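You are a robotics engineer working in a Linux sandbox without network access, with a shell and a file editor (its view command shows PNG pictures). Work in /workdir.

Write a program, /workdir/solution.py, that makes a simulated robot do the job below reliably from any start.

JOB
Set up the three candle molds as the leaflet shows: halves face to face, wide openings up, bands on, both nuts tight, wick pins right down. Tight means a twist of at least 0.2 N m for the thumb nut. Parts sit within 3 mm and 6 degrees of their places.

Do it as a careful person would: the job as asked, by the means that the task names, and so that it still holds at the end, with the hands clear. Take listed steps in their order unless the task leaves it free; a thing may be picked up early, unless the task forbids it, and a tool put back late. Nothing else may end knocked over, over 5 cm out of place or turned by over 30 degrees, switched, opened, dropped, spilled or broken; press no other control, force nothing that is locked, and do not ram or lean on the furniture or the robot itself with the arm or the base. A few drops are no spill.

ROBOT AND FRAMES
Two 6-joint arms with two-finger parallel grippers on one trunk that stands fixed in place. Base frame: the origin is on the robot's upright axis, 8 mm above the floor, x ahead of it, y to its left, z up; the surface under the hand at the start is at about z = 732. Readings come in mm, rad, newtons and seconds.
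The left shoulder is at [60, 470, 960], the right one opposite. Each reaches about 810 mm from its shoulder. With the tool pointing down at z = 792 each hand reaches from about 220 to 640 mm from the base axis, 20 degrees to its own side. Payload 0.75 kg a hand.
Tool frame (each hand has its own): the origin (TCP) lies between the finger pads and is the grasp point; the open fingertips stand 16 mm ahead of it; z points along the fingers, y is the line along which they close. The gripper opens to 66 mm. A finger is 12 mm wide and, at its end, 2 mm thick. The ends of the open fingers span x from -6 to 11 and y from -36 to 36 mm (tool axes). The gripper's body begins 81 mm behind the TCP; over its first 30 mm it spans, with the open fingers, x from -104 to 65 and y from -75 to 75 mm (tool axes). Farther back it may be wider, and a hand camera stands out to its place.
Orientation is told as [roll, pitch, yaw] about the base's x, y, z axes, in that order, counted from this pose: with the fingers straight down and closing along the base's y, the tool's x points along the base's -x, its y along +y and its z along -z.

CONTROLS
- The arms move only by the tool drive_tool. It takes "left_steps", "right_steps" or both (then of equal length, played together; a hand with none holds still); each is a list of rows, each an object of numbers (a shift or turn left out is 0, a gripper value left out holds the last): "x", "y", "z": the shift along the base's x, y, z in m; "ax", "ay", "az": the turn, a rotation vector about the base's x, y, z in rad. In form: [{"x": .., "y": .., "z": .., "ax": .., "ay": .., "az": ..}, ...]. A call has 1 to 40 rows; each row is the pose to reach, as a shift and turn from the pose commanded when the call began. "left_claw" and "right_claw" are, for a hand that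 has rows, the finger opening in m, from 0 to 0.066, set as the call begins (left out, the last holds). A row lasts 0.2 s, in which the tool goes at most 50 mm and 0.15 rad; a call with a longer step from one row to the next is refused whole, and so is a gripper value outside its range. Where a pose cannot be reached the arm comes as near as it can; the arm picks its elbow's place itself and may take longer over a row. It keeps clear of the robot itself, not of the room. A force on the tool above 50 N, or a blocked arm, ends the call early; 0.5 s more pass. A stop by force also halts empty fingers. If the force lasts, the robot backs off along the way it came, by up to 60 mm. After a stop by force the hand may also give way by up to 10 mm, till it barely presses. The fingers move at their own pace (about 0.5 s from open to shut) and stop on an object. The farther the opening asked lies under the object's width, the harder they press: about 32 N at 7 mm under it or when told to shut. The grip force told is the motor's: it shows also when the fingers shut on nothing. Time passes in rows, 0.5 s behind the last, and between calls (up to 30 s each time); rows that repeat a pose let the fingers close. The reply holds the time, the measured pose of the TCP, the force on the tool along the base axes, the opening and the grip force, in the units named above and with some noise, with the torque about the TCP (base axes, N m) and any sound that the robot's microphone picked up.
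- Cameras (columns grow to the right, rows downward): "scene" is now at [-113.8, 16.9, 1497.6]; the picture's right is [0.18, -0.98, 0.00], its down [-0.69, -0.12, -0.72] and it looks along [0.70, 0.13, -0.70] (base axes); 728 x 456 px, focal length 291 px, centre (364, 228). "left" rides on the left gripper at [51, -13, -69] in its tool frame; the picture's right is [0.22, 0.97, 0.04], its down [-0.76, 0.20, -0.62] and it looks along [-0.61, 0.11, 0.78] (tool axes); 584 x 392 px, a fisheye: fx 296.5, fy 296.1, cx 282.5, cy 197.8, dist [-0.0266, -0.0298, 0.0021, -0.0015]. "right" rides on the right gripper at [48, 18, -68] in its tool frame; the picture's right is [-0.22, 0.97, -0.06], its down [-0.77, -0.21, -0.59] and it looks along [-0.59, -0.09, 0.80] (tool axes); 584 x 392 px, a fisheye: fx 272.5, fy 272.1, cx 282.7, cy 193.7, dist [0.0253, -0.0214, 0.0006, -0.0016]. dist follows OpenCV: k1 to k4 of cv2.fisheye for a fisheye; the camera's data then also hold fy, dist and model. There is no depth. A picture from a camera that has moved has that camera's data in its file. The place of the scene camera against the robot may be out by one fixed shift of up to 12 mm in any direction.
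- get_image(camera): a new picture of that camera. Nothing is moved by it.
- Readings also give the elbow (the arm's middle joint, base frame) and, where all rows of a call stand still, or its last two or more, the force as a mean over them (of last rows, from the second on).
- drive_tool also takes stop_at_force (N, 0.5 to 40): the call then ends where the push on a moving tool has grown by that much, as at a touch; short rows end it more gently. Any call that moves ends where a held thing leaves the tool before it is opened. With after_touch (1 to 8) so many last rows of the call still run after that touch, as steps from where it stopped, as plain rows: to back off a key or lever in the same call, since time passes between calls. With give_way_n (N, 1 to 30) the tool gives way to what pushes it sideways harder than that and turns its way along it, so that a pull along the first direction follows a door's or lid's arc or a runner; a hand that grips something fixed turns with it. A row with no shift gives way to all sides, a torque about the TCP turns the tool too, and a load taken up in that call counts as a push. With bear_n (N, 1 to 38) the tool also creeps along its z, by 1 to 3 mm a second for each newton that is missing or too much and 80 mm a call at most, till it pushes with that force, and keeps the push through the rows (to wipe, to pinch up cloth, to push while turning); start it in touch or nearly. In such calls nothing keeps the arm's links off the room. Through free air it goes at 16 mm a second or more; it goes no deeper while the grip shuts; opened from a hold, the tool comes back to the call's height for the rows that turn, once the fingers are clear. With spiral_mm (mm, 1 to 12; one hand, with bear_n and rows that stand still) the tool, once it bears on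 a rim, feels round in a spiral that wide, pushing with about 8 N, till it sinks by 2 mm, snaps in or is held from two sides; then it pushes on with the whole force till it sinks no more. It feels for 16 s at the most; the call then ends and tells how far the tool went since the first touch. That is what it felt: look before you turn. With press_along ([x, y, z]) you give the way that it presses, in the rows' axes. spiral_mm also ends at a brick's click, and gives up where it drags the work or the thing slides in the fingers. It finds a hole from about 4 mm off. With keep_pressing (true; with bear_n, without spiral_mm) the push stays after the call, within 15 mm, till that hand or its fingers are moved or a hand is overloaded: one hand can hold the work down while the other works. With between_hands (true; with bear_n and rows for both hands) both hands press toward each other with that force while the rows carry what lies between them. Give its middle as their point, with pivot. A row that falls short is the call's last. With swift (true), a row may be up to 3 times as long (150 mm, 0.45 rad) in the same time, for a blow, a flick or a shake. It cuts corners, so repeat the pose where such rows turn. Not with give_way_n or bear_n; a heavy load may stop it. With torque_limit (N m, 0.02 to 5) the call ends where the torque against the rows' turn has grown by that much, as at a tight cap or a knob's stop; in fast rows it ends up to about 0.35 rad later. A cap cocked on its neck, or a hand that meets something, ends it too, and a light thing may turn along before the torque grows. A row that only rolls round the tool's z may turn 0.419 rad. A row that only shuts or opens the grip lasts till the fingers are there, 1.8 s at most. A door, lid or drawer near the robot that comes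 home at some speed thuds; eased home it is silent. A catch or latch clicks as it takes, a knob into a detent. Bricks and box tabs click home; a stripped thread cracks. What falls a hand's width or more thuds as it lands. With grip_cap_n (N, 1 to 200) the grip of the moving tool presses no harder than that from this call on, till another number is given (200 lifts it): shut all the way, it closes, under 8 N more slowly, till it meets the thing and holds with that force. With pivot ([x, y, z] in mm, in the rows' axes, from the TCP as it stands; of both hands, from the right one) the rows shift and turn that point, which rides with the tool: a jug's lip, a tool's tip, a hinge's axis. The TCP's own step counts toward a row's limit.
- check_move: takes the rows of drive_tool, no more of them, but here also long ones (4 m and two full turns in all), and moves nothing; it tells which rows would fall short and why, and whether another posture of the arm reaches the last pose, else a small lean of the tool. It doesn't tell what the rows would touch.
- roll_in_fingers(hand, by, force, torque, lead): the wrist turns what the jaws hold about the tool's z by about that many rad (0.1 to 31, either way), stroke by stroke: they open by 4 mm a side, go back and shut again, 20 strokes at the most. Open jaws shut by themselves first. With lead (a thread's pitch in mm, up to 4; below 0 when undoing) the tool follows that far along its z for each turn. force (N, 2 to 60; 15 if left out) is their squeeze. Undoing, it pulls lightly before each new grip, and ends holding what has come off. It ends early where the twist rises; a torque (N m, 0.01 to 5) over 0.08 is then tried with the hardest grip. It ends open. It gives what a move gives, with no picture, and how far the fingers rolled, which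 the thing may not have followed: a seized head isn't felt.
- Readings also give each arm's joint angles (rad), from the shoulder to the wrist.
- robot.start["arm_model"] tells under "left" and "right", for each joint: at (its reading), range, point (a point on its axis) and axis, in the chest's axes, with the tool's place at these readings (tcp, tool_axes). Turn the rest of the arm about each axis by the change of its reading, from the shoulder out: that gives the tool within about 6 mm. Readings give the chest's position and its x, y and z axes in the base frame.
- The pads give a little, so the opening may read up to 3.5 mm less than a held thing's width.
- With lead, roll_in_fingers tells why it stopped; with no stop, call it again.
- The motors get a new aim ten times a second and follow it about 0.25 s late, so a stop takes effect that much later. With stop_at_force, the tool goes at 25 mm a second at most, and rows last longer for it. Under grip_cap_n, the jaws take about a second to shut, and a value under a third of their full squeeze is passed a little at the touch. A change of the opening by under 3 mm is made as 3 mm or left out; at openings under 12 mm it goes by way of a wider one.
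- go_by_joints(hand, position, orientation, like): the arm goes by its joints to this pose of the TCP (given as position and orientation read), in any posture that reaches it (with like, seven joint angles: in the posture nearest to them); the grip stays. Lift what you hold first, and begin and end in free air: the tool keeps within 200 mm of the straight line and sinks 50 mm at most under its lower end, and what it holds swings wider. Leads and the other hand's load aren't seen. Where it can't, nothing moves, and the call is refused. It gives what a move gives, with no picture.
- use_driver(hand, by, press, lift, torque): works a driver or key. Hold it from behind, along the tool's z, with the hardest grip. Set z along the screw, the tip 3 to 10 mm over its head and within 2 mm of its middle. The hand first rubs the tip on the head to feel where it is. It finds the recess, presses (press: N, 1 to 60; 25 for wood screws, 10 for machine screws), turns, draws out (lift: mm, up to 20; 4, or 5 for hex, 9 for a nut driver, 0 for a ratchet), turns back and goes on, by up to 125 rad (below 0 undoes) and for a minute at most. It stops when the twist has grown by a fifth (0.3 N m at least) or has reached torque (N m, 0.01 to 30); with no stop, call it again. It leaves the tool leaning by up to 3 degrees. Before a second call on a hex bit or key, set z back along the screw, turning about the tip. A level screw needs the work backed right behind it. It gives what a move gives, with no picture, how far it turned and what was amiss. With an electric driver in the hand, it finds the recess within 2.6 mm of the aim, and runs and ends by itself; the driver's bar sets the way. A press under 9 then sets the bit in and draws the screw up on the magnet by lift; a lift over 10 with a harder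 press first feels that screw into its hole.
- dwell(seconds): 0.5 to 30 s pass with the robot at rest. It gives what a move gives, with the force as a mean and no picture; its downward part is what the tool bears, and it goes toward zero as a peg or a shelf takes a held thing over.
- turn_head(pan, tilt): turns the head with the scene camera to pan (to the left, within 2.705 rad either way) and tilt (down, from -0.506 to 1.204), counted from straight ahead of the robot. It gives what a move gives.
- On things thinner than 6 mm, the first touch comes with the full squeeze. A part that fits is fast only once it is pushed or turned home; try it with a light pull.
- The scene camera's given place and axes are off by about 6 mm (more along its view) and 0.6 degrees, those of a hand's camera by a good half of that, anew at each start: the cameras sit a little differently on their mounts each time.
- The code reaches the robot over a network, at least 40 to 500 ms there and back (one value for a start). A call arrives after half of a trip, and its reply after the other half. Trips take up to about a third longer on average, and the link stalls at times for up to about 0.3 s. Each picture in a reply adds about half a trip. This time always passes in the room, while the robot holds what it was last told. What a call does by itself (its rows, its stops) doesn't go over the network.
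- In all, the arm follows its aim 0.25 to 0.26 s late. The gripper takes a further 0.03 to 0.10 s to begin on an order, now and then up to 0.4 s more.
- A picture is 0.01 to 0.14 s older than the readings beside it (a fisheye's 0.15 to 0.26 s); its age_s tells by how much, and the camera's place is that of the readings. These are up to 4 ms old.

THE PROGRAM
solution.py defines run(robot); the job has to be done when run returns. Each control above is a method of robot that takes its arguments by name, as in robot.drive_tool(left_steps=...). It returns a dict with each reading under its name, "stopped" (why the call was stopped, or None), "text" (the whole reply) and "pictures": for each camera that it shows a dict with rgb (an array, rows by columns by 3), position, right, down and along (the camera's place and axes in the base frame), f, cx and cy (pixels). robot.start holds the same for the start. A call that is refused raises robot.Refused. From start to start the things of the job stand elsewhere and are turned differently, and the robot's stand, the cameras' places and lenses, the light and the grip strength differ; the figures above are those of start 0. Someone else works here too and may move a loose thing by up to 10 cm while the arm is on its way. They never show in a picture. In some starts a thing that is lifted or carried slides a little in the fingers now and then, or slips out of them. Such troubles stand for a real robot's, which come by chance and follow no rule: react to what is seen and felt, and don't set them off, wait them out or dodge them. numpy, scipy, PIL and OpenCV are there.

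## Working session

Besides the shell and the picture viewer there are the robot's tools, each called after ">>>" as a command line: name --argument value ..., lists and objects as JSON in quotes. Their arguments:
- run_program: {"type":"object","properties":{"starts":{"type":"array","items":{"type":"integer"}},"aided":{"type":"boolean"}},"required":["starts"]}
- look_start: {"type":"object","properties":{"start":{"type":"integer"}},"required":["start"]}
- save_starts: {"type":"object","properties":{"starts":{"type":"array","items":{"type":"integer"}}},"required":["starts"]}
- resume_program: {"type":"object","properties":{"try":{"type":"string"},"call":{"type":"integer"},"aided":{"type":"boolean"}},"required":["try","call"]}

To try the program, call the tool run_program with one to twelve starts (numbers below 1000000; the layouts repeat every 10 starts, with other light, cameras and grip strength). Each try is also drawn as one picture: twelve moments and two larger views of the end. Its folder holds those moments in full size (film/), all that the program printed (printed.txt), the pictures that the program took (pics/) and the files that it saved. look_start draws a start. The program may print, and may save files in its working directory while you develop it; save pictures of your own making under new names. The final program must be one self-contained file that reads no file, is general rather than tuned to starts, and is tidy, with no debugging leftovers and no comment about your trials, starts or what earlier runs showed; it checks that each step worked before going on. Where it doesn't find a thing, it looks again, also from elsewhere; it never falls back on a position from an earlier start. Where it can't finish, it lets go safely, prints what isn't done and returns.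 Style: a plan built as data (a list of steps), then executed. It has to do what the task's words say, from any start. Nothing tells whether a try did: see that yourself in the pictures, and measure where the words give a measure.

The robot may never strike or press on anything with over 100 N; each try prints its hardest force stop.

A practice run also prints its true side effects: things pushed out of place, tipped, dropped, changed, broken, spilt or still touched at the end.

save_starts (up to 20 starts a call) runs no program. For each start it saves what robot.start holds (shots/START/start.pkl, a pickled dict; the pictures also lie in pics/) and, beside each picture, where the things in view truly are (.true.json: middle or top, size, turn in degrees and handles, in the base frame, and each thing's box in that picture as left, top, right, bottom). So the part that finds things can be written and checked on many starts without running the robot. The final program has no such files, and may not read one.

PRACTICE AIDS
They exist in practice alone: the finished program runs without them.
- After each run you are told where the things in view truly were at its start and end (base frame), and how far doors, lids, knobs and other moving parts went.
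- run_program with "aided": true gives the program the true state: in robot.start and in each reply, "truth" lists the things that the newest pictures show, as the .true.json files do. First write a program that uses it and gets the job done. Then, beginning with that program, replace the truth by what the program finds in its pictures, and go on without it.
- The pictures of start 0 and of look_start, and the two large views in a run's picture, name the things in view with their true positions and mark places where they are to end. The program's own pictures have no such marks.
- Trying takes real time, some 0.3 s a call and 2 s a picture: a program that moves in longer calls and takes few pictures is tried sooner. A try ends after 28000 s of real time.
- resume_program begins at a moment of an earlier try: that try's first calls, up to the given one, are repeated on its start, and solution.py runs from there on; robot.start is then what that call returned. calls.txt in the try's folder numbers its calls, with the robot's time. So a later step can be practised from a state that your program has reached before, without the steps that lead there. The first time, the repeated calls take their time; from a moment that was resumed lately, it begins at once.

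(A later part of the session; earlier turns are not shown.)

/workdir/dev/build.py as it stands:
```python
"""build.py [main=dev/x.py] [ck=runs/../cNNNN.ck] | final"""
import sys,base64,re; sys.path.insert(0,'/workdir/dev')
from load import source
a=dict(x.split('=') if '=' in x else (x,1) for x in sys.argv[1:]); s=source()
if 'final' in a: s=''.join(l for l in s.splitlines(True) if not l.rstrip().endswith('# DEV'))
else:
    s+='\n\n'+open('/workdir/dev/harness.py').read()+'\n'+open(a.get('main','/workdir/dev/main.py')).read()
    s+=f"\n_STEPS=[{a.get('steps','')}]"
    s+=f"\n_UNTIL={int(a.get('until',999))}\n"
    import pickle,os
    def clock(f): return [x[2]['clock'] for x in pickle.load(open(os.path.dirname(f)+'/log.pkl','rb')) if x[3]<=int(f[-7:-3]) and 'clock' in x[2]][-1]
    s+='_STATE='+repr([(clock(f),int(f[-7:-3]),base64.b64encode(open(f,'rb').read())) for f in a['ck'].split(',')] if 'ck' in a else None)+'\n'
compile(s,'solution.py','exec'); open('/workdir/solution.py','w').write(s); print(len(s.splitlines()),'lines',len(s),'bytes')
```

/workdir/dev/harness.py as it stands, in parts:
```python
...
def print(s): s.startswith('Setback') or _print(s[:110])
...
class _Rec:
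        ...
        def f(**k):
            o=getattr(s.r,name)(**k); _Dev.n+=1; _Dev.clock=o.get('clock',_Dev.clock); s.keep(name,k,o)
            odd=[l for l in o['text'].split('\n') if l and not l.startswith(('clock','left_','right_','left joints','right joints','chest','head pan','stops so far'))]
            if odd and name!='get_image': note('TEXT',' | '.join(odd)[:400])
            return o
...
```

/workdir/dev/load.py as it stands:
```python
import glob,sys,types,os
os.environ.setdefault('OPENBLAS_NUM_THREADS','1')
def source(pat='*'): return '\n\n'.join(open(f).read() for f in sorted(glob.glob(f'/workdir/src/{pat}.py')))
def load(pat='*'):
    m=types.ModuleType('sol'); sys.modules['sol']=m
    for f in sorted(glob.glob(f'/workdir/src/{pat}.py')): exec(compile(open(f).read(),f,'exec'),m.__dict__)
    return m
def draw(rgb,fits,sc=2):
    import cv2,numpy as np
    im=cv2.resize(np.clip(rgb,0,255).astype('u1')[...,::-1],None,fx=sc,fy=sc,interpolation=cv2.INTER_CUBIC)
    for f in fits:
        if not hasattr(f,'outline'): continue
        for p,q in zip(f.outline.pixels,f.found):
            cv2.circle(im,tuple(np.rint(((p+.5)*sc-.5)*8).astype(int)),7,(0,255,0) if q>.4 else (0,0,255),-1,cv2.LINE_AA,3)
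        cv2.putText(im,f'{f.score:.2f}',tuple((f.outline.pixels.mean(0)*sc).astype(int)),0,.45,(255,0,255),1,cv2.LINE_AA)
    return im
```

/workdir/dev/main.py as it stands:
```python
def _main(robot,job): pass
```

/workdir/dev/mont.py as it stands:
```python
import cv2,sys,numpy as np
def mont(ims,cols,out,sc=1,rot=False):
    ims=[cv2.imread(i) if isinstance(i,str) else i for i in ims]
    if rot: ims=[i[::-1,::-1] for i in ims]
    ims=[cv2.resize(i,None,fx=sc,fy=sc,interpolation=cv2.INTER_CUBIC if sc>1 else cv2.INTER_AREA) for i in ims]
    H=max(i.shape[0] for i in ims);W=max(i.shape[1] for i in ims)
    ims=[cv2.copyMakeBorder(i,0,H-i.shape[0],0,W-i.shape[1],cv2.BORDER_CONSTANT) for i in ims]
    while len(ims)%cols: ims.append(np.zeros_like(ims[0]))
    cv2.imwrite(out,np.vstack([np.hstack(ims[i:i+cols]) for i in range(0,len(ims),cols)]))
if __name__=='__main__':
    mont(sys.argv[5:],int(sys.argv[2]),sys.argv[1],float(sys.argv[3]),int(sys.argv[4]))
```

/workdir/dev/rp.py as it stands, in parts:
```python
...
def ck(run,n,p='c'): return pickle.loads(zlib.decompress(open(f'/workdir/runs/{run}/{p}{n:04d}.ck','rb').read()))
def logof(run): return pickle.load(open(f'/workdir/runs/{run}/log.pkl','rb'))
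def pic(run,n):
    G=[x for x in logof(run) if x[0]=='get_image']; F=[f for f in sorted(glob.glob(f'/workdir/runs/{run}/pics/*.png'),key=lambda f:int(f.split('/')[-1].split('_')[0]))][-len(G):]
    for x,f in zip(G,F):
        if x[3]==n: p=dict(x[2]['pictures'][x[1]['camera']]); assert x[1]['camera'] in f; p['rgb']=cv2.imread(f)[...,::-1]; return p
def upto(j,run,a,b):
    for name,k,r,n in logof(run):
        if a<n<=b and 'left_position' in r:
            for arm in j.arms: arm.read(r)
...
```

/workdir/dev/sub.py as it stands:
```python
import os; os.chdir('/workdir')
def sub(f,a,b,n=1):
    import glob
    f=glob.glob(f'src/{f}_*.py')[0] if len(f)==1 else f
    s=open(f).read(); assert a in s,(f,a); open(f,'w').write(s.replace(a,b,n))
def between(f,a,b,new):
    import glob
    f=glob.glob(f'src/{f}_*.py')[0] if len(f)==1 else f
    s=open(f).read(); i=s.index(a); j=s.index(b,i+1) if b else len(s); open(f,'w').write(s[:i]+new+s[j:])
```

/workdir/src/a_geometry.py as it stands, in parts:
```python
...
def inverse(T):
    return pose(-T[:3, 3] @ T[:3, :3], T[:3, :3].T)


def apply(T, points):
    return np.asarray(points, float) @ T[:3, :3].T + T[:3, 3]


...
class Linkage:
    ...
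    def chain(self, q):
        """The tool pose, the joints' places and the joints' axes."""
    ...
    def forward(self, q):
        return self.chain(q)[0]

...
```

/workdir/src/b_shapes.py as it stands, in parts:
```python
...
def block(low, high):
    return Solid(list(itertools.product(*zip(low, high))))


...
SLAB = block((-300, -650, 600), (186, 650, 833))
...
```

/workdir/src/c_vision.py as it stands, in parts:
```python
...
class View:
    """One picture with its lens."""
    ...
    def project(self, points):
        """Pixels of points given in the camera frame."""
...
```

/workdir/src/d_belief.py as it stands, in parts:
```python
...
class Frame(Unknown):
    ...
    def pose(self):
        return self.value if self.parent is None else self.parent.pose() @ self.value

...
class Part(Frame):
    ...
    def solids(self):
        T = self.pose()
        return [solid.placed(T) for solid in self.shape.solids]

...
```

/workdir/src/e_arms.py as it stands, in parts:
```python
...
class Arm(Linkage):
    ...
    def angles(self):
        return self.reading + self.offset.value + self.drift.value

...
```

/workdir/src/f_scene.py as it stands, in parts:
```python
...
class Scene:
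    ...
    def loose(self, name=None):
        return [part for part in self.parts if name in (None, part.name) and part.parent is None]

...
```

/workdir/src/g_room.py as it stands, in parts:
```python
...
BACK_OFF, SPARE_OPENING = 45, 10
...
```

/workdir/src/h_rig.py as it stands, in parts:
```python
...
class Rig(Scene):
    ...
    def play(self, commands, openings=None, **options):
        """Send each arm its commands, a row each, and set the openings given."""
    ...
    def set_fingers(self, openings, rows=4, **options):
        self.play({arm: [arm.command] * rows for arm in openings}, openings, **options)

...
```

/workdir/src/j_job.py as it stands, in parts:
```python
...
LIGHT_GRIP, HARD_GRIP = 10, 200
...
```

```bash
cd /workdir && for d in runs/029_*; do awk '/===== (14|16) /{s=$4} /===== (15|17) /{s=""} /turned/ && s{t[s]=t[s]" "$8} END{for(k in t){printf "%s:%s; ",k,t[k]} print ""}' $d/trace.txt; done; awk '$1>=843 && $1<=915' runs/029_start30/trace.txt | cut -c1-150; awk '$1>=512 && $1<=560' runs/029_start34/trace.txt | cut -c1-150
```

```text
14: 0.06 0.07 0.02 0.00 0.00 0.02 0.06 0.06; 16: 0.04 0.04 0.00 -0.01 0.02 0.01 0.03 0.01 0.00 0.01; 
14: 0.03 0.05 0.02 0.08 0.02 0.04 0.00; 16: 0.05 0.07 0.04 0.03 0.06 0.04; 
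14: 0.07 0.03 0.03 0.05 0.06 0.06 0.04; 16: 0.05 0.01 -0.01 0.06 0.06 0.01 0.04; 
14: 0.08 0.03 0.05 0.03 0.02 -0.01 0.04 0.05; 16: 0.06 0.07 0.04 0.05 0.07 0.03 0.01 0.04 0.07; 
14: 0.00 -0.02 0.04 0.05 0.02 0.04 0.01; 16: 0.02 0.04 0.04 0.01 -0.01 0.04 0.00 0.06; 
14: -0.01 0.04 0.02 0.02 0.01 -0.03 0.06 0.02; 16: 0.03 0.02 0.06 0.02 0.05 0.05 0.01; 
14: 0.01 0.05 0.00 0.07 0.06 0.03 0.03 0.07; 16: 0.06 -0.02 0.01 0.02 0.01 0.03; 
14: -0.01 0.02 0.04 0.02 0.04 0.05 0.05 0.01; 16: 0.01 0.02 -0.01 -0.02 0.01 0.01 0.03 0.02; 
845 2298s   look right *pin:0.94/5
845 2298s   sits pin [2.0 -0.8 0.9] [0.5 2.5 -3.1]
845 2298s ===== 23 push the right wick pin right down cpu 180
847 2305s   look right *pin:0.88/2
847 2305s   turns pin 0.88 by 0 lead 0.98 up 0.00
849 2311s   look right *pin:0.95/2
849 2311s   turns pin 0.95 by 0 lead 1.10 up 0.05
849 2311s pick pin [603.1 -243.6 743.4] right rating 0.32 lean 42.18 width 14.40 camera above
851 2319s   look right *pin:0.93/1
853 2323s   reach miss [2.0 8.2 -3.2] attempt 0 [1.1 1.7 -0.7 6.8 2.1 -6.6]
854 2325s   reach miss [1.5 8.4 -2.3] attempt 1 [2.2 7.0 2.0 7.0 -1.5 -7.0]
855 2327s SETBACK something is in the fingers' way
859 2339s   look left *base:0.91/1 half:0.49/5
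863 2364s   look right *base:0.88/1 half:0.49/12
863 2364s ===== 23 push the right wick pin right down cpu 186
865 2373s   look right *pin:0.89/9
865 2373s   turns pin 0.91 by 0 lead 1.05 up 0.15
867 2382s   look right base:0.65/0 half:0.40/0 *pin:0.89/1
867 2382s   turns pin 0.92 by 0 lead 1.06 up 0.31
869 2389s   direct 0.02 stopover 0.04 take 0.12
869 2389s pick pin [609.0 -240.7 741.2] right rating 0.12 lean 39.07 width 14.41 camera below
871 2415s   look right *pin:0.92/3
873 2420s   reach miss [1.5 -6.5 -4.4] attempt 0 [-1.7 -0.8 -3.6 -7.0 5.9 7.0]
874 2421s   reach miss [1.3 -6.7 -3.7] attempt 1 [2.2 4.4 -1.8 -7.0 3.8 5.7]
875 2423s SETBACK something is in the fingers' way
879 2435s   look left *base:0.93/1 half:0.51/2
883 2455s   look right *base:0.85/0 half:0.40/18
883 2455s ===== 23 push the right wick pin right down cpu 211
885 2464s   look right *pin:0.92/2
885 2464s   turns pin 0.93 by 0 lead 1.08 up 0.16
887 2473s   look right base:0.66/0 half:0.44/0 *pin:0.92/1
887 2473s   turns pin 0.94 by 0 lead 1.09 up 0.22
889 2483s   direct 0 stopover 0.01 take 0.03
889 2483s pick pin [611.9 -239.3 741.0] right rating 0.03 lean 45.26 width 14.41 camera above
891 2508s   look right *pin:0.91/3
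894 2514s   reach miss [-2.7 -8.2 -2.7] attempt 0 [-0.7 -1.2 1.5 -6.2 -2.0 2.3]
895 2516s   reach miss [-2.9 -8.4 -2.2] attempt 1 [-3.2 3.8 5.3 -7.0 -4.1 7.0]
896 2517s SETBACK something is in the fingers' way
900 2530s   look left *base:0.89/1 half:0.45/13
903 2544s   look right *base:0.88/1 half:0.42/21
903 2544s ===== 23 push the right wick pin right down cpu 238
905 2552s   look right *pin:0.94/1
905 2552s   turns pin 0.94 by 0 lead 1.09 up 0.09
907 2560s   look right *pin:0.92/2
907 2560s   turns pin 0.93 by 0 lead 1.08 up -0.01
909 2571s   direct 0.02 stopover 0.02 take 0.06
909 2571s pick pin [610.8 -239.6 748.1] right rating 0.02 lean 30.00 width 14.41 camera above
911 2593s   look right *pin:0.91/4
913 2598s   reach miss [-2.6 4.8 -4.2] attempt 0 [-0.5 -0.1 -0.8 0.9 0.4 -1.5]
914 2599s   reach miss [-2.1 4.2 -4.2] attempt 1 [4.3 -0.8 6.3 -0.7 -2.7 -2.2]
915 2601s   reach miss [-1.8 3.8 -3.8] attempt 2 [6.0 1.3 6.4 0.3 -0.1 -3.3]
514 1206s   look right *bridge:0.97/0
514 1206s   sits bridge [-0.6 1.0 -0.6 -0.6 0.7 0.4] [0.0 -0.2 -0.1]
514 1206s ===== 13 set the left nut on its stud cpu 147
516 1210s   look right *nut:0.96/2
516 1210s   turns nut 0.96 by 0 lead 0.33 up 1.00
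518 1216s   direct 0 stopover 0.39 take 1.00
518 1216s pick nut [534.7 -220.3 741.3] right rating 0.84 lean 28.00 width 27.82 camera above
520 1222s   look right *nut:0.97/2
522 1225s   reach miss [-0.6 -1.8 -7.9] attempt 0 [-0.8 -0.2 6.1 -1.7 -5.3 4.1]
523 1227s   reach miss [-0.6 -2.5 -7.8] attempt 1 [-6.5 6.1 4.8 1.7 -7.0 -2.2]
524 1228s SETBACK something is in the fingers' way
529 1245s   look left *base:0.88/1
532 1261s   look right *base:0.92/1
532 1261s ===== 13 set the left nut on its stud cpu 151
534 1267s   look right pin:0.34/1 *nut:0.97/1
534 1267s   turns nut 0.97 by 0 lead 0.40 up 1.00
536 1276s   direct 0 stopover 0.42 take 1.00
536 1276s pick nut [534.8 -219.5 741.5] right rating 0.84 lean 28.00 width 27.83 camera above
538 1284s   look right pin:0.34/0 pin:0.28/3 pin:0.44/0 *nut:0.98/2
540 1287s   reach miss [2.4 -3.6 -6.4] attempt 0 [0.3 0.7 -1.2 2.2 -1.1 -0.1]
541 1288s   reach miss [3.5 -4.8 -5.6] attempt 1 [-2.6 7.0 -0.6 0.2 -3.4 1.5]
542 1290s SETBACK something is in the fingers' way
547 1308s   look left *base:0.90/0
550 1324s   look right *base:0.91/0
550 1324s ===== 13 set the left nut on its stud cpu 155
552 1330s   look right pin:0.36/1 *nut:0.96/1
552 1330s   turns nut 0.96 by 0 lead 0.39 up 1.00
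554 1339s   direct 0 stopover 0.42 take 1.00
554 1339s pick nut [535.0 -220.0 740.8] right rating 0.84 lean 28.00 width 27.83 camera above
556 1345s   look right *nut:0.97/4
560 1351s   width 25.70 of 27.83
```

```bash
cd /workdir && grep -n "pin" runs/029_start30/trace.txt | grep "turns\|pick\|scale" | head -8 | cut -c1-260; R=runs/029_start30; ls $R/o07[0-9]*.jpg $R/o08[0-1]*.jpg | tail -22 | xargs -n1 basename | tr '\n' ' '; grep "===== 2[123]" $R/trace.txt | head -3
```

```text
31:26 84s scale 96.16 table 732.17 plate3[440  32] bridge3[373  58] base3[583  69] half3[434 335] half2[494 266] half3[422 400] pin3[ 606 -174] pin2[ 628 -226] pin3[ 640 -282] nut3[ 422 -159] band3[ 527 -232] band3[ 526 -140] half3[733 299] half3[734 386] half
528:771 2109s   turns pin 0.88 by 0 lead 1.00 up 1.00
529:771 2109s pick pin [632.7 -225.9 804.3] right rating 0.43 lean 45.00 width 14.41 camera below
565:813 2214s   turns pin 0.91 by 0 lead 1.01 up 0.99
566:813 2214s pick pin [638.5 -282.3 805.3] right rating 0.58 lean 26.30 width 14.41 camera below
594:847 2305s   turns pin 0.88 by 0 lead 0.98 up 0.00
596:849 2311s   turns pin 0.95 by 0 lead 1.10 up 0.05
597:849 2311s pick pin [603.1 -243.6 743.4] right rating 0.32 lean 42.18 width 14.40 camera above
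o0734.jpg o0738.jpg o0752.jpg o0756.jpg o0768.jpg o0771.jpg o0773.jpg o0775.jpg o0780.jpg o0783.jpg o0785.jpg o0788.jpg o0809.jpg o0811.jpg o0813.jpg o0815.jpg 769 2098s ===== 21 push the left wick pin right down cpu 162
809 2198s ===== 22 push the middle wick pin right down cpu 171
845 2298s ===== 23 push the right wick pin right down cpu 180
```

```bash
cd /workdir && R=runs/029_start30; python3 dev/mont.py /tmp/a.jpg 3 0.5 0 $R/o0004.jpg $R/o0771.jpg $R/o0773.jpg $R/o0813.jpg $R/o0847.jpg $R/o0851.jpg; grep "pick" $R/trace.txt | cut -c1-100 | tail -16 | head -12; grep -n "found pin" $R/trace.txt
```

```text
289 804s pick half [732.7 296.6 773.7] left rating 0.86 lean 55.00 width 40.31 camera below
304 851s pick half [417.4 254.7 774.9] left rating 0.59 lean 32.00 width 40.31 camera below
331 916s pick band [525.3 -232.5 747.8] right rating 0.60 lean 12.00 width 43.96 camera below
369 998s pick band [493.7 -398.0 738.6] right rating 1.00 lean 0.00 width 47.62 camera below
393 1055s pick band [525.2 -141.0 746.5] right rating 0.55 lean 24.00 width 43.98 camera above
416 1119s pick plate [439.7 31.0 757.2] left rating 0.88 lean 10.00 width 49.94 camera above
446 1203s pick bridge [362.4 432.3 744.3] left rating 1.00 lean 0.00 width 15.36 camera above
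480 1304s pick nut [422.8 -159.7 736.4] right rating 0.69 lean 36.00 width 26.89 camera below
500 1369s pick nut [460.4 40.2 736.8] left rating 0.36 lean 0.00 width 26.89 camera above
574 1624s pick nut [299.2 -267.9 738.3] right rating 1.00 lean 0.00 width 26.89 camera above
771 2109s pick pin [632.7 -225.9 804.3] right rating 0.43 lean 45.00 width 14.41 camera below
813 2214s pick pin [638.5 -282.3 805.3] right rating 0.58 lean 26.30 width 14.41 camera below
11:12 46s   found pin [611.3 -172.7 803.1] 0.98 up [-0.0 -0.0 1.0]
12:12 46s   found pin [636.7 -226.9 799.7] 0.87 up [0.0 -0.0 1.0]
13:12 46s   found pin [641.6 -284.1 803.3] 0.83 up [0.0 0.0 1.0]
562:811 2207s   found pin [657.0 -223.7 739.1] 1.00 up [0.0 1.0 0.1]
563:811 2207s   found pin [602.9 -242.4 743.3] 0.89 up [0.0 1.0 0.1]
```

View /tmp/a.jpg

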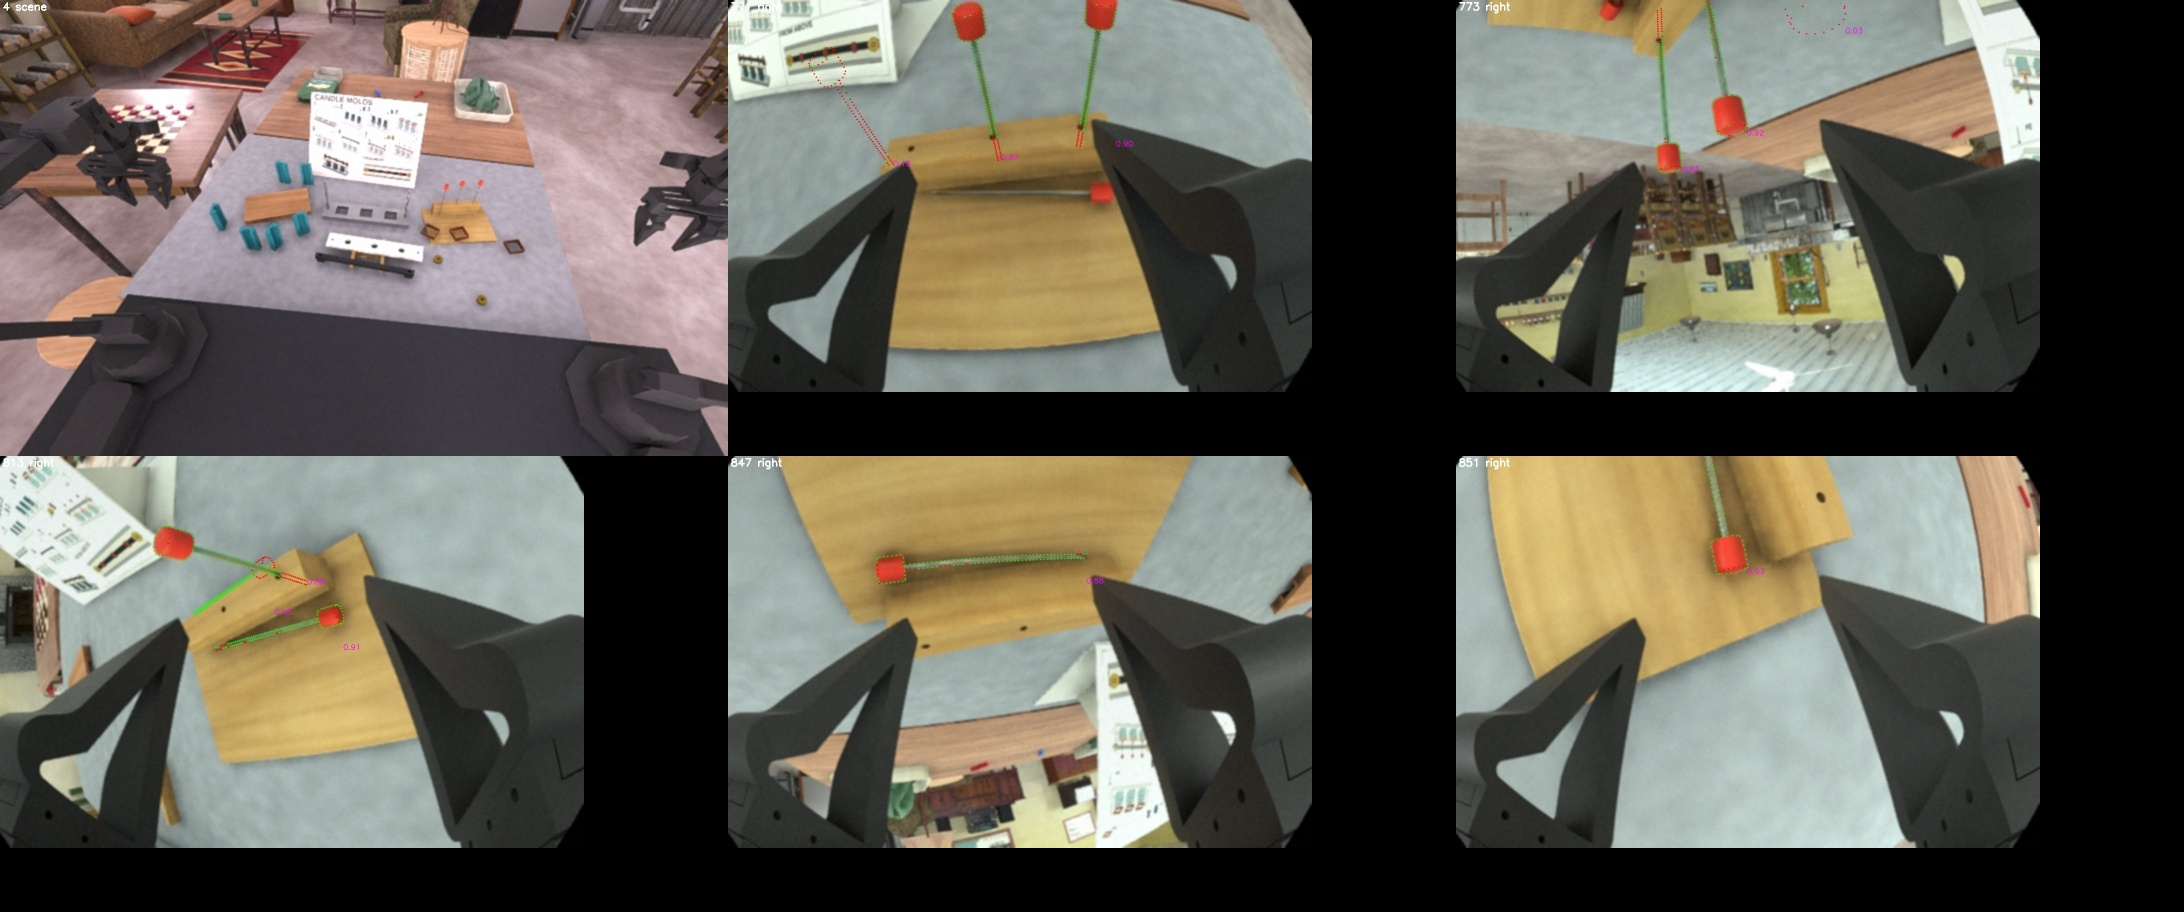

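```bash
cd /workdir && grep "look" runs/029_start30/trace.txt | grep " pin:" | head -5 | cut -c1-120; cat > /tmp/t3.py <<'E'
import sys; sys.path.insert(0,'/workdir/dev')
from rp import *
out=[]
for run,n in (('029_start30',771),('029_start30',851),('029_start37',None),('029_start35',None)):
    if n is None: n=int([l for l in open(f'runs/{run}/trace.txt') if 'turns pin' in l][0].split()[0])
    j=ck(run,n,'l'); p=pic(run,n); v=View(p); cam=j.arms[1].camera.pose(); im=cv2.resize(p['rgb'][...,::-1].copy(),None,fx=1.5,fy=1.5)
    for q in v.project(apply(inverse(cam),j.pin_block[:,:3])): cv2.circle(im,tuple((q*1.5).astype(int).tolist()),1,(255,0,0),-1)
    out.append(im); print(j.kit.table,j.pin_block[[0,39,40,79,80,119],:3].round().tolist(),[apply(q.pose(),125*Z) for q in j.loose('pin')])
cv2.imwrite('/tmp/a.jpg',np.vstack([np.hstack(out[:2]),np.hstack(out[2:])]))
E
python3 /tmp/t3.py
```

```text
340 940s   look right pin:0.11/0 *band:0.91/0
369 998s   look right pin:0.43/23 pin:0.48/1 *band:0.96/0
378 1019s   look right base:0.93/0 pin:0.17/1 *band:0.94/0
388 1035s   look right base:0.97/1 pin:0.20/0 *band:0.87/9
393 1055s   look right pin:0.12/2 *band:0.87/0
731.9772105087579 [[663.0, -298.0, 765.0], [616.0, -148.0, 765.0], [647.0, -303.0, 765.0], [599.0, -154.0, 765.0], [631.0, -308.0, 765.0], [583.0, -159.0, 765.0]] [array([ 600.47, -157.65,  865.02]), array([ 630.59, -229.24,  865.23]), array([ 637.37, -286.57,  864.86])]
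731.9412604204269 [[663.0, -298.0, 765.0], [616.0, -148.0, 765.0], [647.0, -303.0, 765.0], [599.0, -154.0, 765.0], [631.0, -308.0, 765.0], [583.0, -159.0, 765.0]] [array([ 603.89, -301.77,  745.59])]
748.1137351967016 [[669.0, -234.0, 781.0], [626.0, -67.0, 781.0], [652.0, -238.0, 781.0], [609.0, -71.0, 781.0], [636.0, -243.0, 781.0], [593.0, -75.0, 781.0]] [array([ 649.85, -216.35,  879.86]), array([614.55, -92.11, 881.27]), array([ 633.12, -154.51,  880.34])]
734.5762231094034 [[589.0, -329.0, 769.0], [601.0, -173.0, 769.0], [572.0, -328.0, 769.0], [584.0, -172.0, 769.0], [555.0, -326.0, 769.0], [567.0, -170.0, 769.0]] [array([ 578.66, -250.71,  866.15]), array([ 583.14, -194.72,  866.2 ]), array([ 573.83, -306.78,  866.27])]
```

View /tmp/a.jpg

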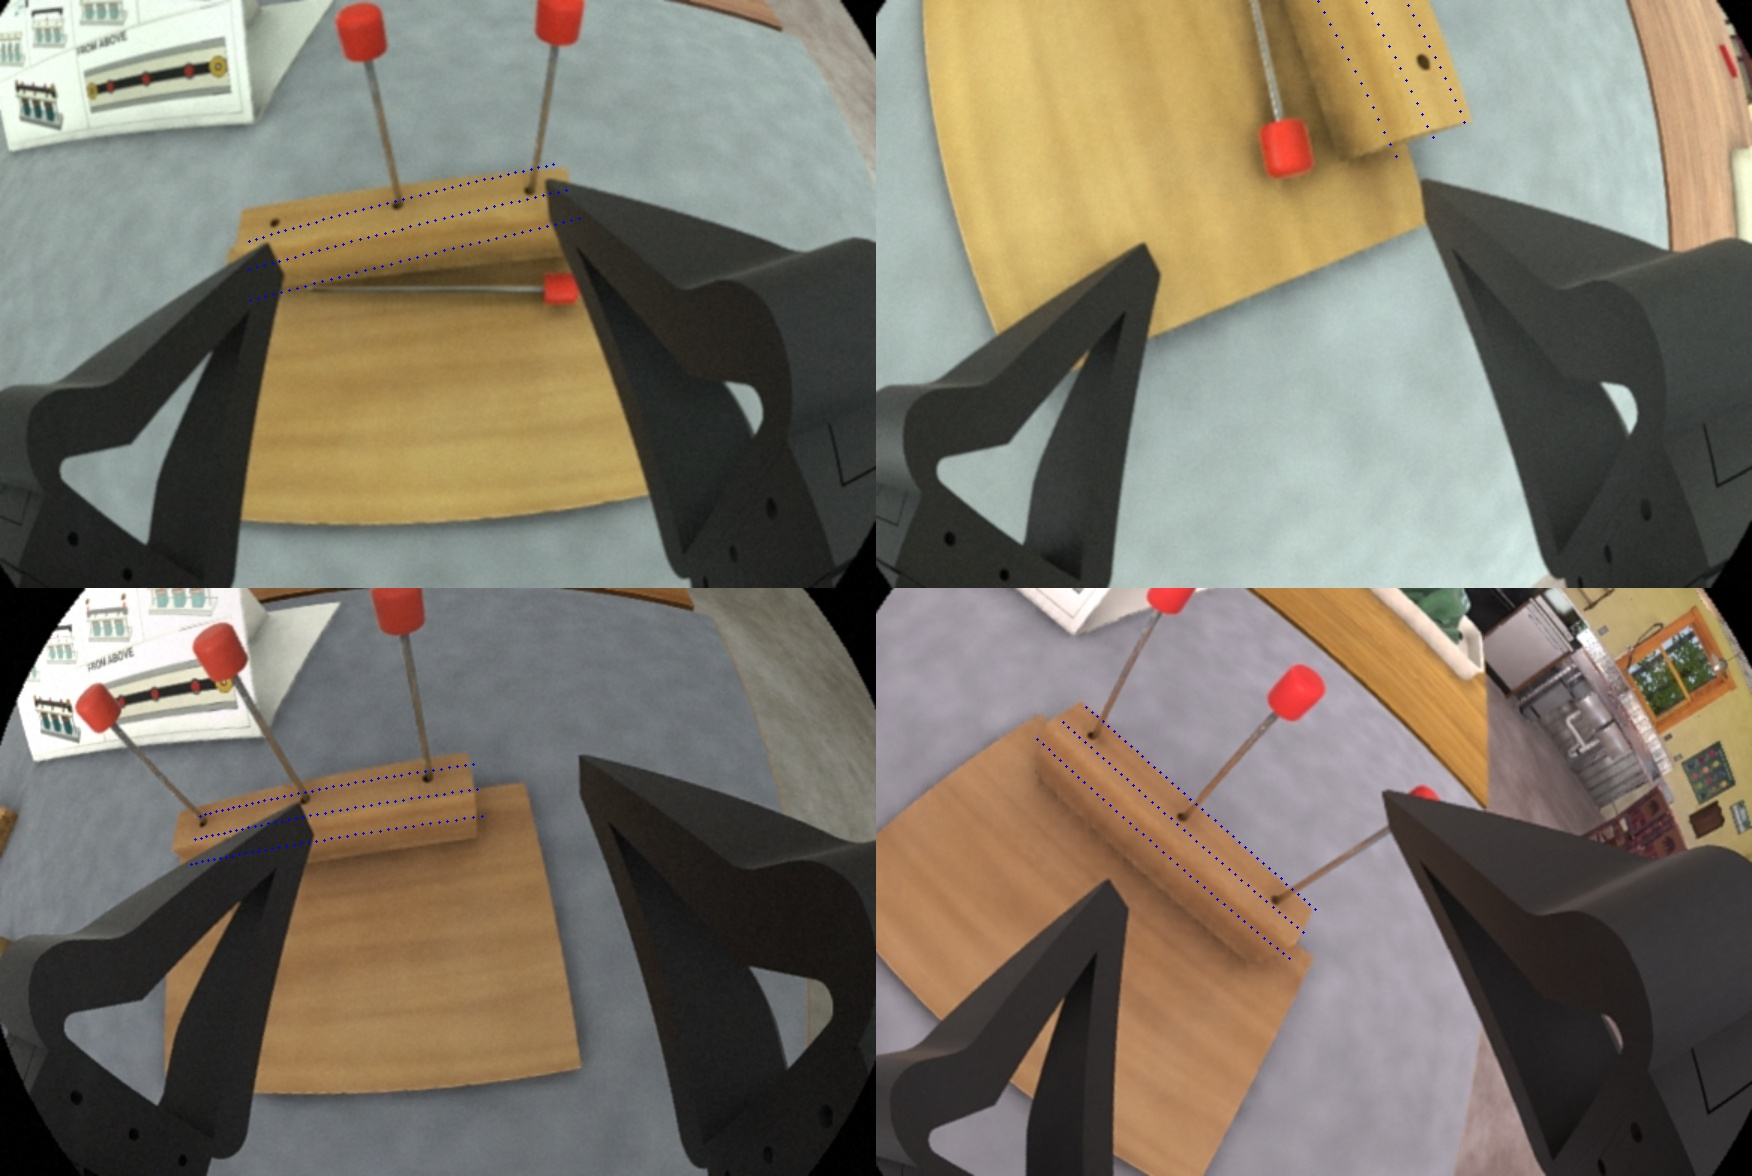

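```bash
cd /workdir && cat > /tmp/t4.py <<'E'
import sys; sys.path.insert(0,'/workdir/dev')
from rp import *
j=ck('029_start34',397,'l'); a=j.arms[0]
print(a.angles(),a.pose()[:3].round(2).tolist()); print(a.chain(a.angles())[1])
for s in a.solids()[4:]: print(s.corners.min(0).round(),s.corners.max(0).round())
print([x[2]['text'][:500].split('\n')[-6:] for x in logof('029_start32') if x[3]==769])
j=ck('029_start32',[int(f[-7:-3]) for f in sorted(glob.glob('/workdir/runs/029_start32/l07*.ck')) if int(f[-7:-3])<769][-1],'l')
for n in range(765,770):
    upto(j,'029_start32',n-1,n); print(n,j.arms[0].reading,[len(x[1].get('left_steps',[])) for x in logof('029_start32') if x[3]==n])
E
python3 /tmp/t4.py | cut -c1-300; awk '$1>=756 && $1<=770' runs/029_start32/trace.txt | cut -c1-260
```

```text
756 1907s   turned 0.029 lag 0.044 twist 0.36 open 27.5
757 1908s   turned 0.028 lag 0.045 twist 0.36 open 27.5
759 1910s   look right base:0.96/1 *nut:0.84/3
759 1910s   nut 0.73 base [258.1 15.0] -90.93
760 1912s ===== 20 check that the left nut is still tight cpu 169
763 1921s   look left *nut:0.82/1
763 1921s   nut -0.38 base [257.9 14.9] -90.79
767 1928s   turned 0.001 lag 0.034 twist 0.27 open 27.2
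768 1930s   turned 0.005 lag 0.059 twist 0.53 open 27.2
769 1931s TEXT left hand out of reach, approached as far as the arm can: row 1 (row 1: the arm can't take that pose from this posture; short by 0.0 mm and 0.07 rad)
769 1931s SETBACK a move ended early: out of reachTraceback (most recent call last):
  File "/tmp/t4.py", line 3, in <module>
    j=ck('029_start34',397,'l'); a=j.arms[0]
  File "/workdir/dev/rp.py", line 7, in ck
    def ck(run,n,p='c'): return pickle.loads(zlib.decompress(open(f'/workdir/runs/{run}/{p}{n:04d}.ck','rb').read()))
                                                             ~~~~^^^^^^^^^^^^^^^^^^^^^^^^^^^^^^^^^^^^^^^^^^^
FileNotFoundError: [Errno 2] No such file or directory: '/workdir/runs/029_start34/l0397.ck'
```

```bash
cd /workdir && cat > /tmp/t4.py <<'E'
import sys; sys.path.insert(0,'/workdir/dev')
from rp import *
import re
for f in sorted(glob.glob('/workdir/runs/02*/trace.txt')):
  for l in open(f):
    if "robot's body" in l and 'row 1 ' not in l:
        run=f.split('/')[-2]; n=int(l.split()[0]); k=[int(f[-7:-3]) for f in sorted(glob.glob(f'/workdir/runs/{run}/l*.ck')) if int(f[-7:-3])<=n][-1]
        try: j=ck(run,k,'l')
        except Exception: continue
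        upto(j,run,k,n); a=j.arms['right hand' in l]; P=a.chain(a.reading)[1]
        print(run,n,a.side,'tcp',a.forward(a.reading)[:3,3].round(),'elbow',P[2].round(),'wrist',P[3].round())
        c=np.vstack([s.corners for s in a.solids(a.reading)]); print('  most back',c[np.argsort(c[:,0])[:3]].round().tolist())
E
python3 /tmp/t4.py | cut -c1-300
```

```text
021_start22 246 left tcp [300. 489. 879.] elbow [ -17.  446. 1255.] wrist [ 180.  508. 1038.]
  most back [[116.0, 534.0, 1024.0], [127.0, 474.0, 939.0], [144.0, 430.0, 957.0]]
021_start24 25 left tcp [221. 481. 964.] elbow [ -40.  262. 1160.] wrist [  88.  528. 1105.]
  most back [[20.0, 517.0, 1087.0], [54.0, 554.0, 995.0], [60.0, 472.0, 1140.0]]
021_start24 28 left tcp [183. 490. 925.] elbow [ -69.  322. 1194.] wrist [ 120.  538. 1108.]
  most back [[56.0, 569.0, 1111.0], [70.0, 526.0, 1002.0], [72.0, 494.0, 1136.0]]
021_start24 31 left tcp [182. 493. 924.] elbow [ -70.  327. 1197.] wrist [ 123.  539. 1109.]
  most back [[60.0, 572.0, 1113.0], [72.0, 532.0, 1003.0], [73.0, 497.0, 1136.0]]
021_start24 34 left tcp [182. 496. 924.] elbow [ -67.  328. 1199.] wrist [ 124.  541. 1110.]
  most back [[62.0, 575.0, 1115.0], [73.0, 536.0, 1004.0], [74.0, 499.0, 1137.0]]
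021_start24 37 left tcp [182. 499. 924.] elbow [ -69.  334. 1202.] wrist [ 128.  542. 1111.]
  most back [[67.0, 577.0, 1118.0], [75.0, 540.0, 1006.0], [77.0, 500.0, 1138.0]]
021_start24 40 left tcp [183. 502. 924.] elbow [ -66.  337. 1205.] wrist [ 130.  544. 1112.]
  most back [[70.0, 581.0, 1119.0], [77.0, 545.0, 1007.0], [79.0, 503.0, 1139.0]]
021_start24 43 left tcp [183. 505. 923.] elbow [ -64.  343. 1209.] wrist [ 135.  547. 1113.]
  most back [[76.0, 585.0, 1122.0], [80.0, 550.0, 1009.0], [82.0, 508.0, 1140.0]]
029_start34 396 left tcp [  5. -67. 986.] elbow [ -44.  233. 1123.] wrist [-164.  -40. 1089.]
  most back [[-217.0, -83.0, 1072.0], [-203.0, 16.0, 1069.0], [-176.0, -87.0, 1141.0]]
```

```bash
cd /workdir && python3 - <<'E'
import sys; sys.path.insert(0,'/workdir/dev')
from sub import sub,between
sub('b','''# The slab on which the robot's arms stand.
''','''# The robot's trunk, and the slab on which its arms stand.
TRUNK = block((-400, -150, 600), (-150, 150, 1600))
''')
sub('g','[SLAB] + scene.walls','[TRUNK, SLAB] + scene.walls')
sub('j','(self.kit.table + 33)','(self.kit.table + 40)')
sub('j','(-17, 0, 17)','(-15, 0, 15)')
sub('j','''        self.job.set_fingers({self.arm: self.grip.width + SPARE_OPENING}, grip_cap_n=HARD_GRIP)
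''','''        eased = np.r_[self.arm.command[:5], self.arm.reading[5]]
        self.job.play({self.arm: [eased] * 4}, {self.arm: self.grip.width + SPARE_OPENING}, grip_cap_n=HARD_GRIP)
''')
sub('j','''            step = np.clip(twist - max(twists) - 0.05, 0.03, 0.25) if max(twists) > 0.13 else 0.25
''','''            step = np.clip(twist - max(twists) - 0.05 if max(twists) > 0.13 else 0.25, 0.03, 1.5 * step)
''')
E
cat > /tmp/t5.py <<'E'
import sys; sys.path.insert(0,'/workdir/dev')
from rp import *
out=[]
for run in sorted(glob.glob('/workdir/runs/029_*'))+['/workdir/runs/026_start19','/workdir/runs/024_start21','/workdir/runs/026_start14','/workdir/runs/026_start25']:
    fs=sorted(glob.glob(run+'/pics/*scene.png'),key=lambda f:int(f.split('/')[-1].split('_')[0])); im=cv2.imread(fs[-1])
    w=(im.min(2)>0.72*np.percentile(im.min(2)[40:200,250:520],99)); w[200:]=0; w[:40]=0; w[:,:250]=0; w[:,520:]=0
    w=ndimage.binary_opening(ndimage.binary_fill_holes(ndimage.binary_closing(w,iterations=3)),iterations=6); L,n=ndimage.label(w); s=max(ndimage.find_objects(L),key=lambda s:w[s].sum())
    out.append(cv2.resize(im[s],(480,360),interpolation=cv2.INTER_CUBIC))
cv2.imwrite('/tmp/a.jpg',np.vstack([np.hstack(out[i:i+4]) for i in (0,4,8)]))
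E
python3 /tmp/t5.py
```

```text
(no output)
```

View /tmp/a.jpg

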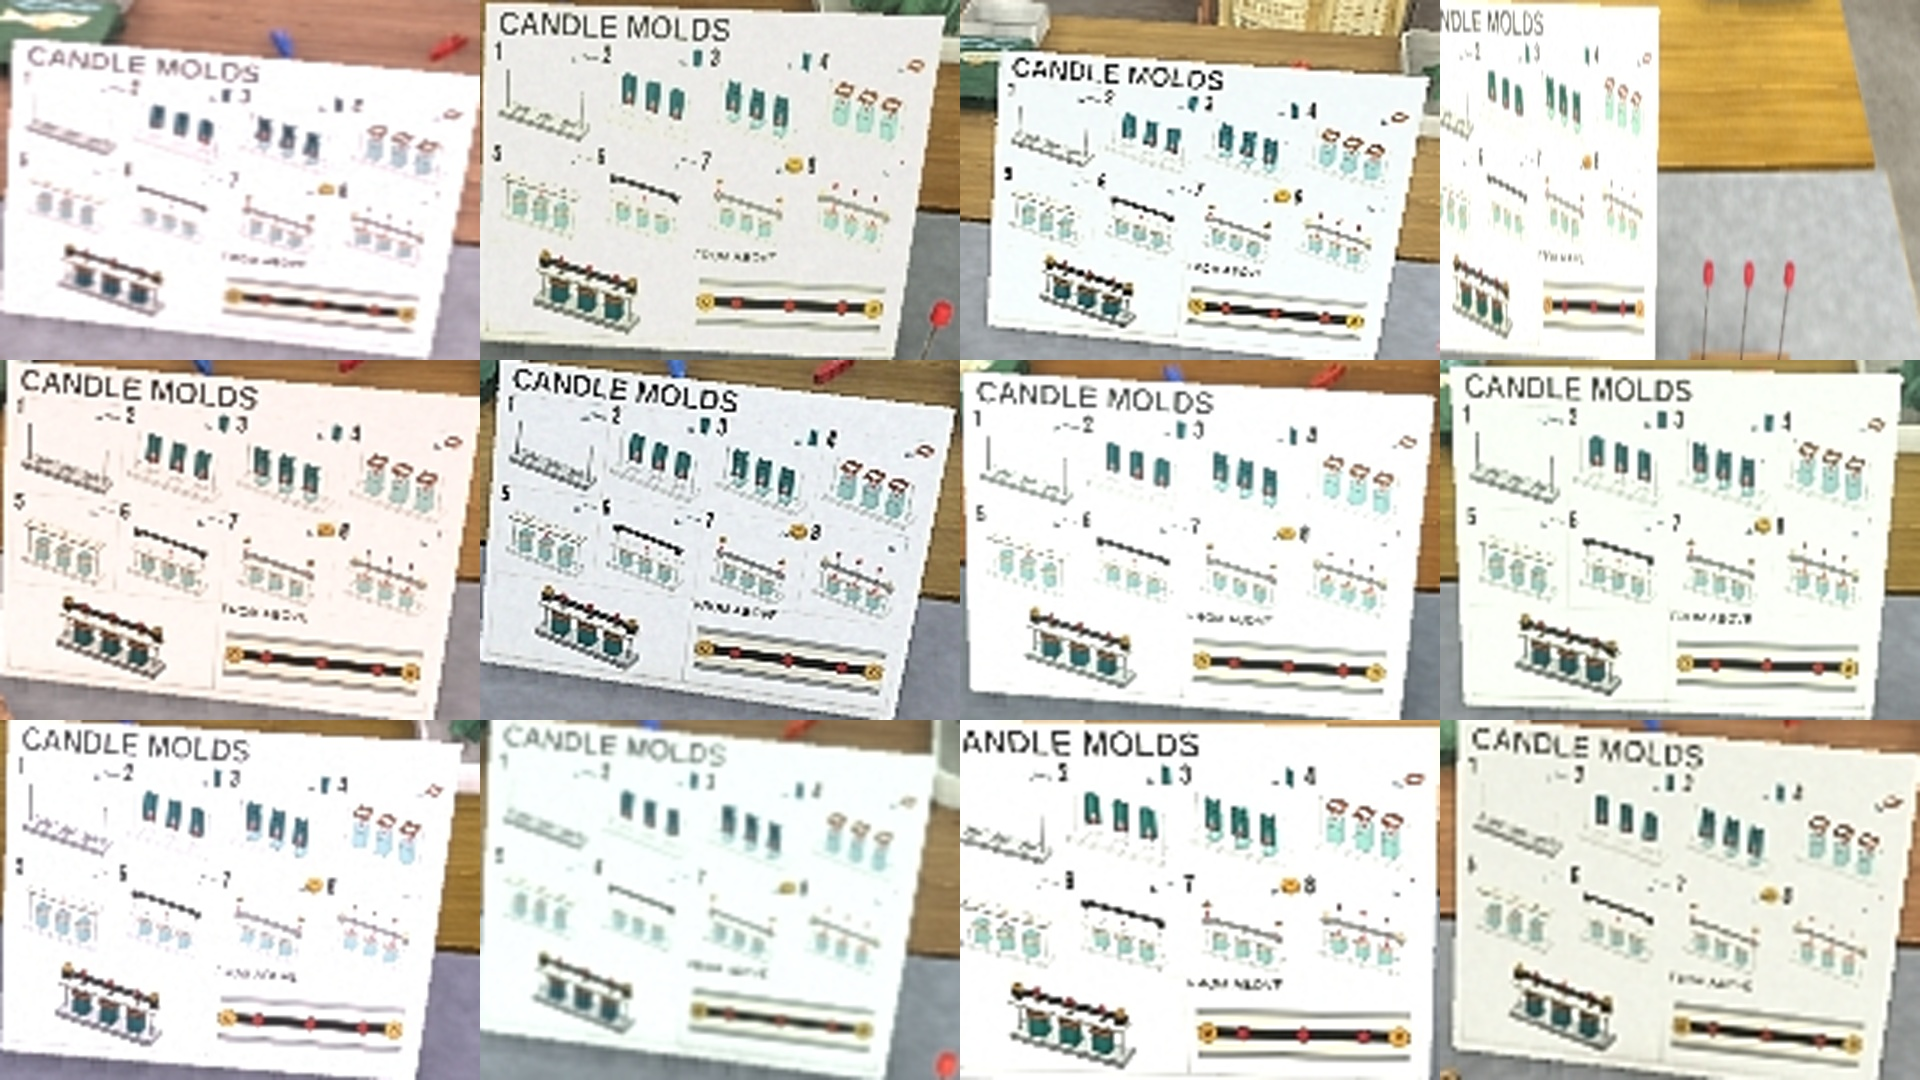

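```bash
cd /workdir && python3 dev/build.py && (OMP_NUM_THREADS=1 nohup python3 dev/t_plan.py $(seq 10 39) > /tmp/plan.txt 2>&1 &) ; sleep 120; cat /tmp/plan.txt
```

```text
2660 lines 132063 bytes
10 17 cpu 99 sim 1329 pics 151  L1.00 L.93 L1.00 L.60 L.56 L.58 L.38 R.62 R1.00 R.58 L.90 L1.00 R.84+L.85 R1.00 R.47 R.53 R.53
```

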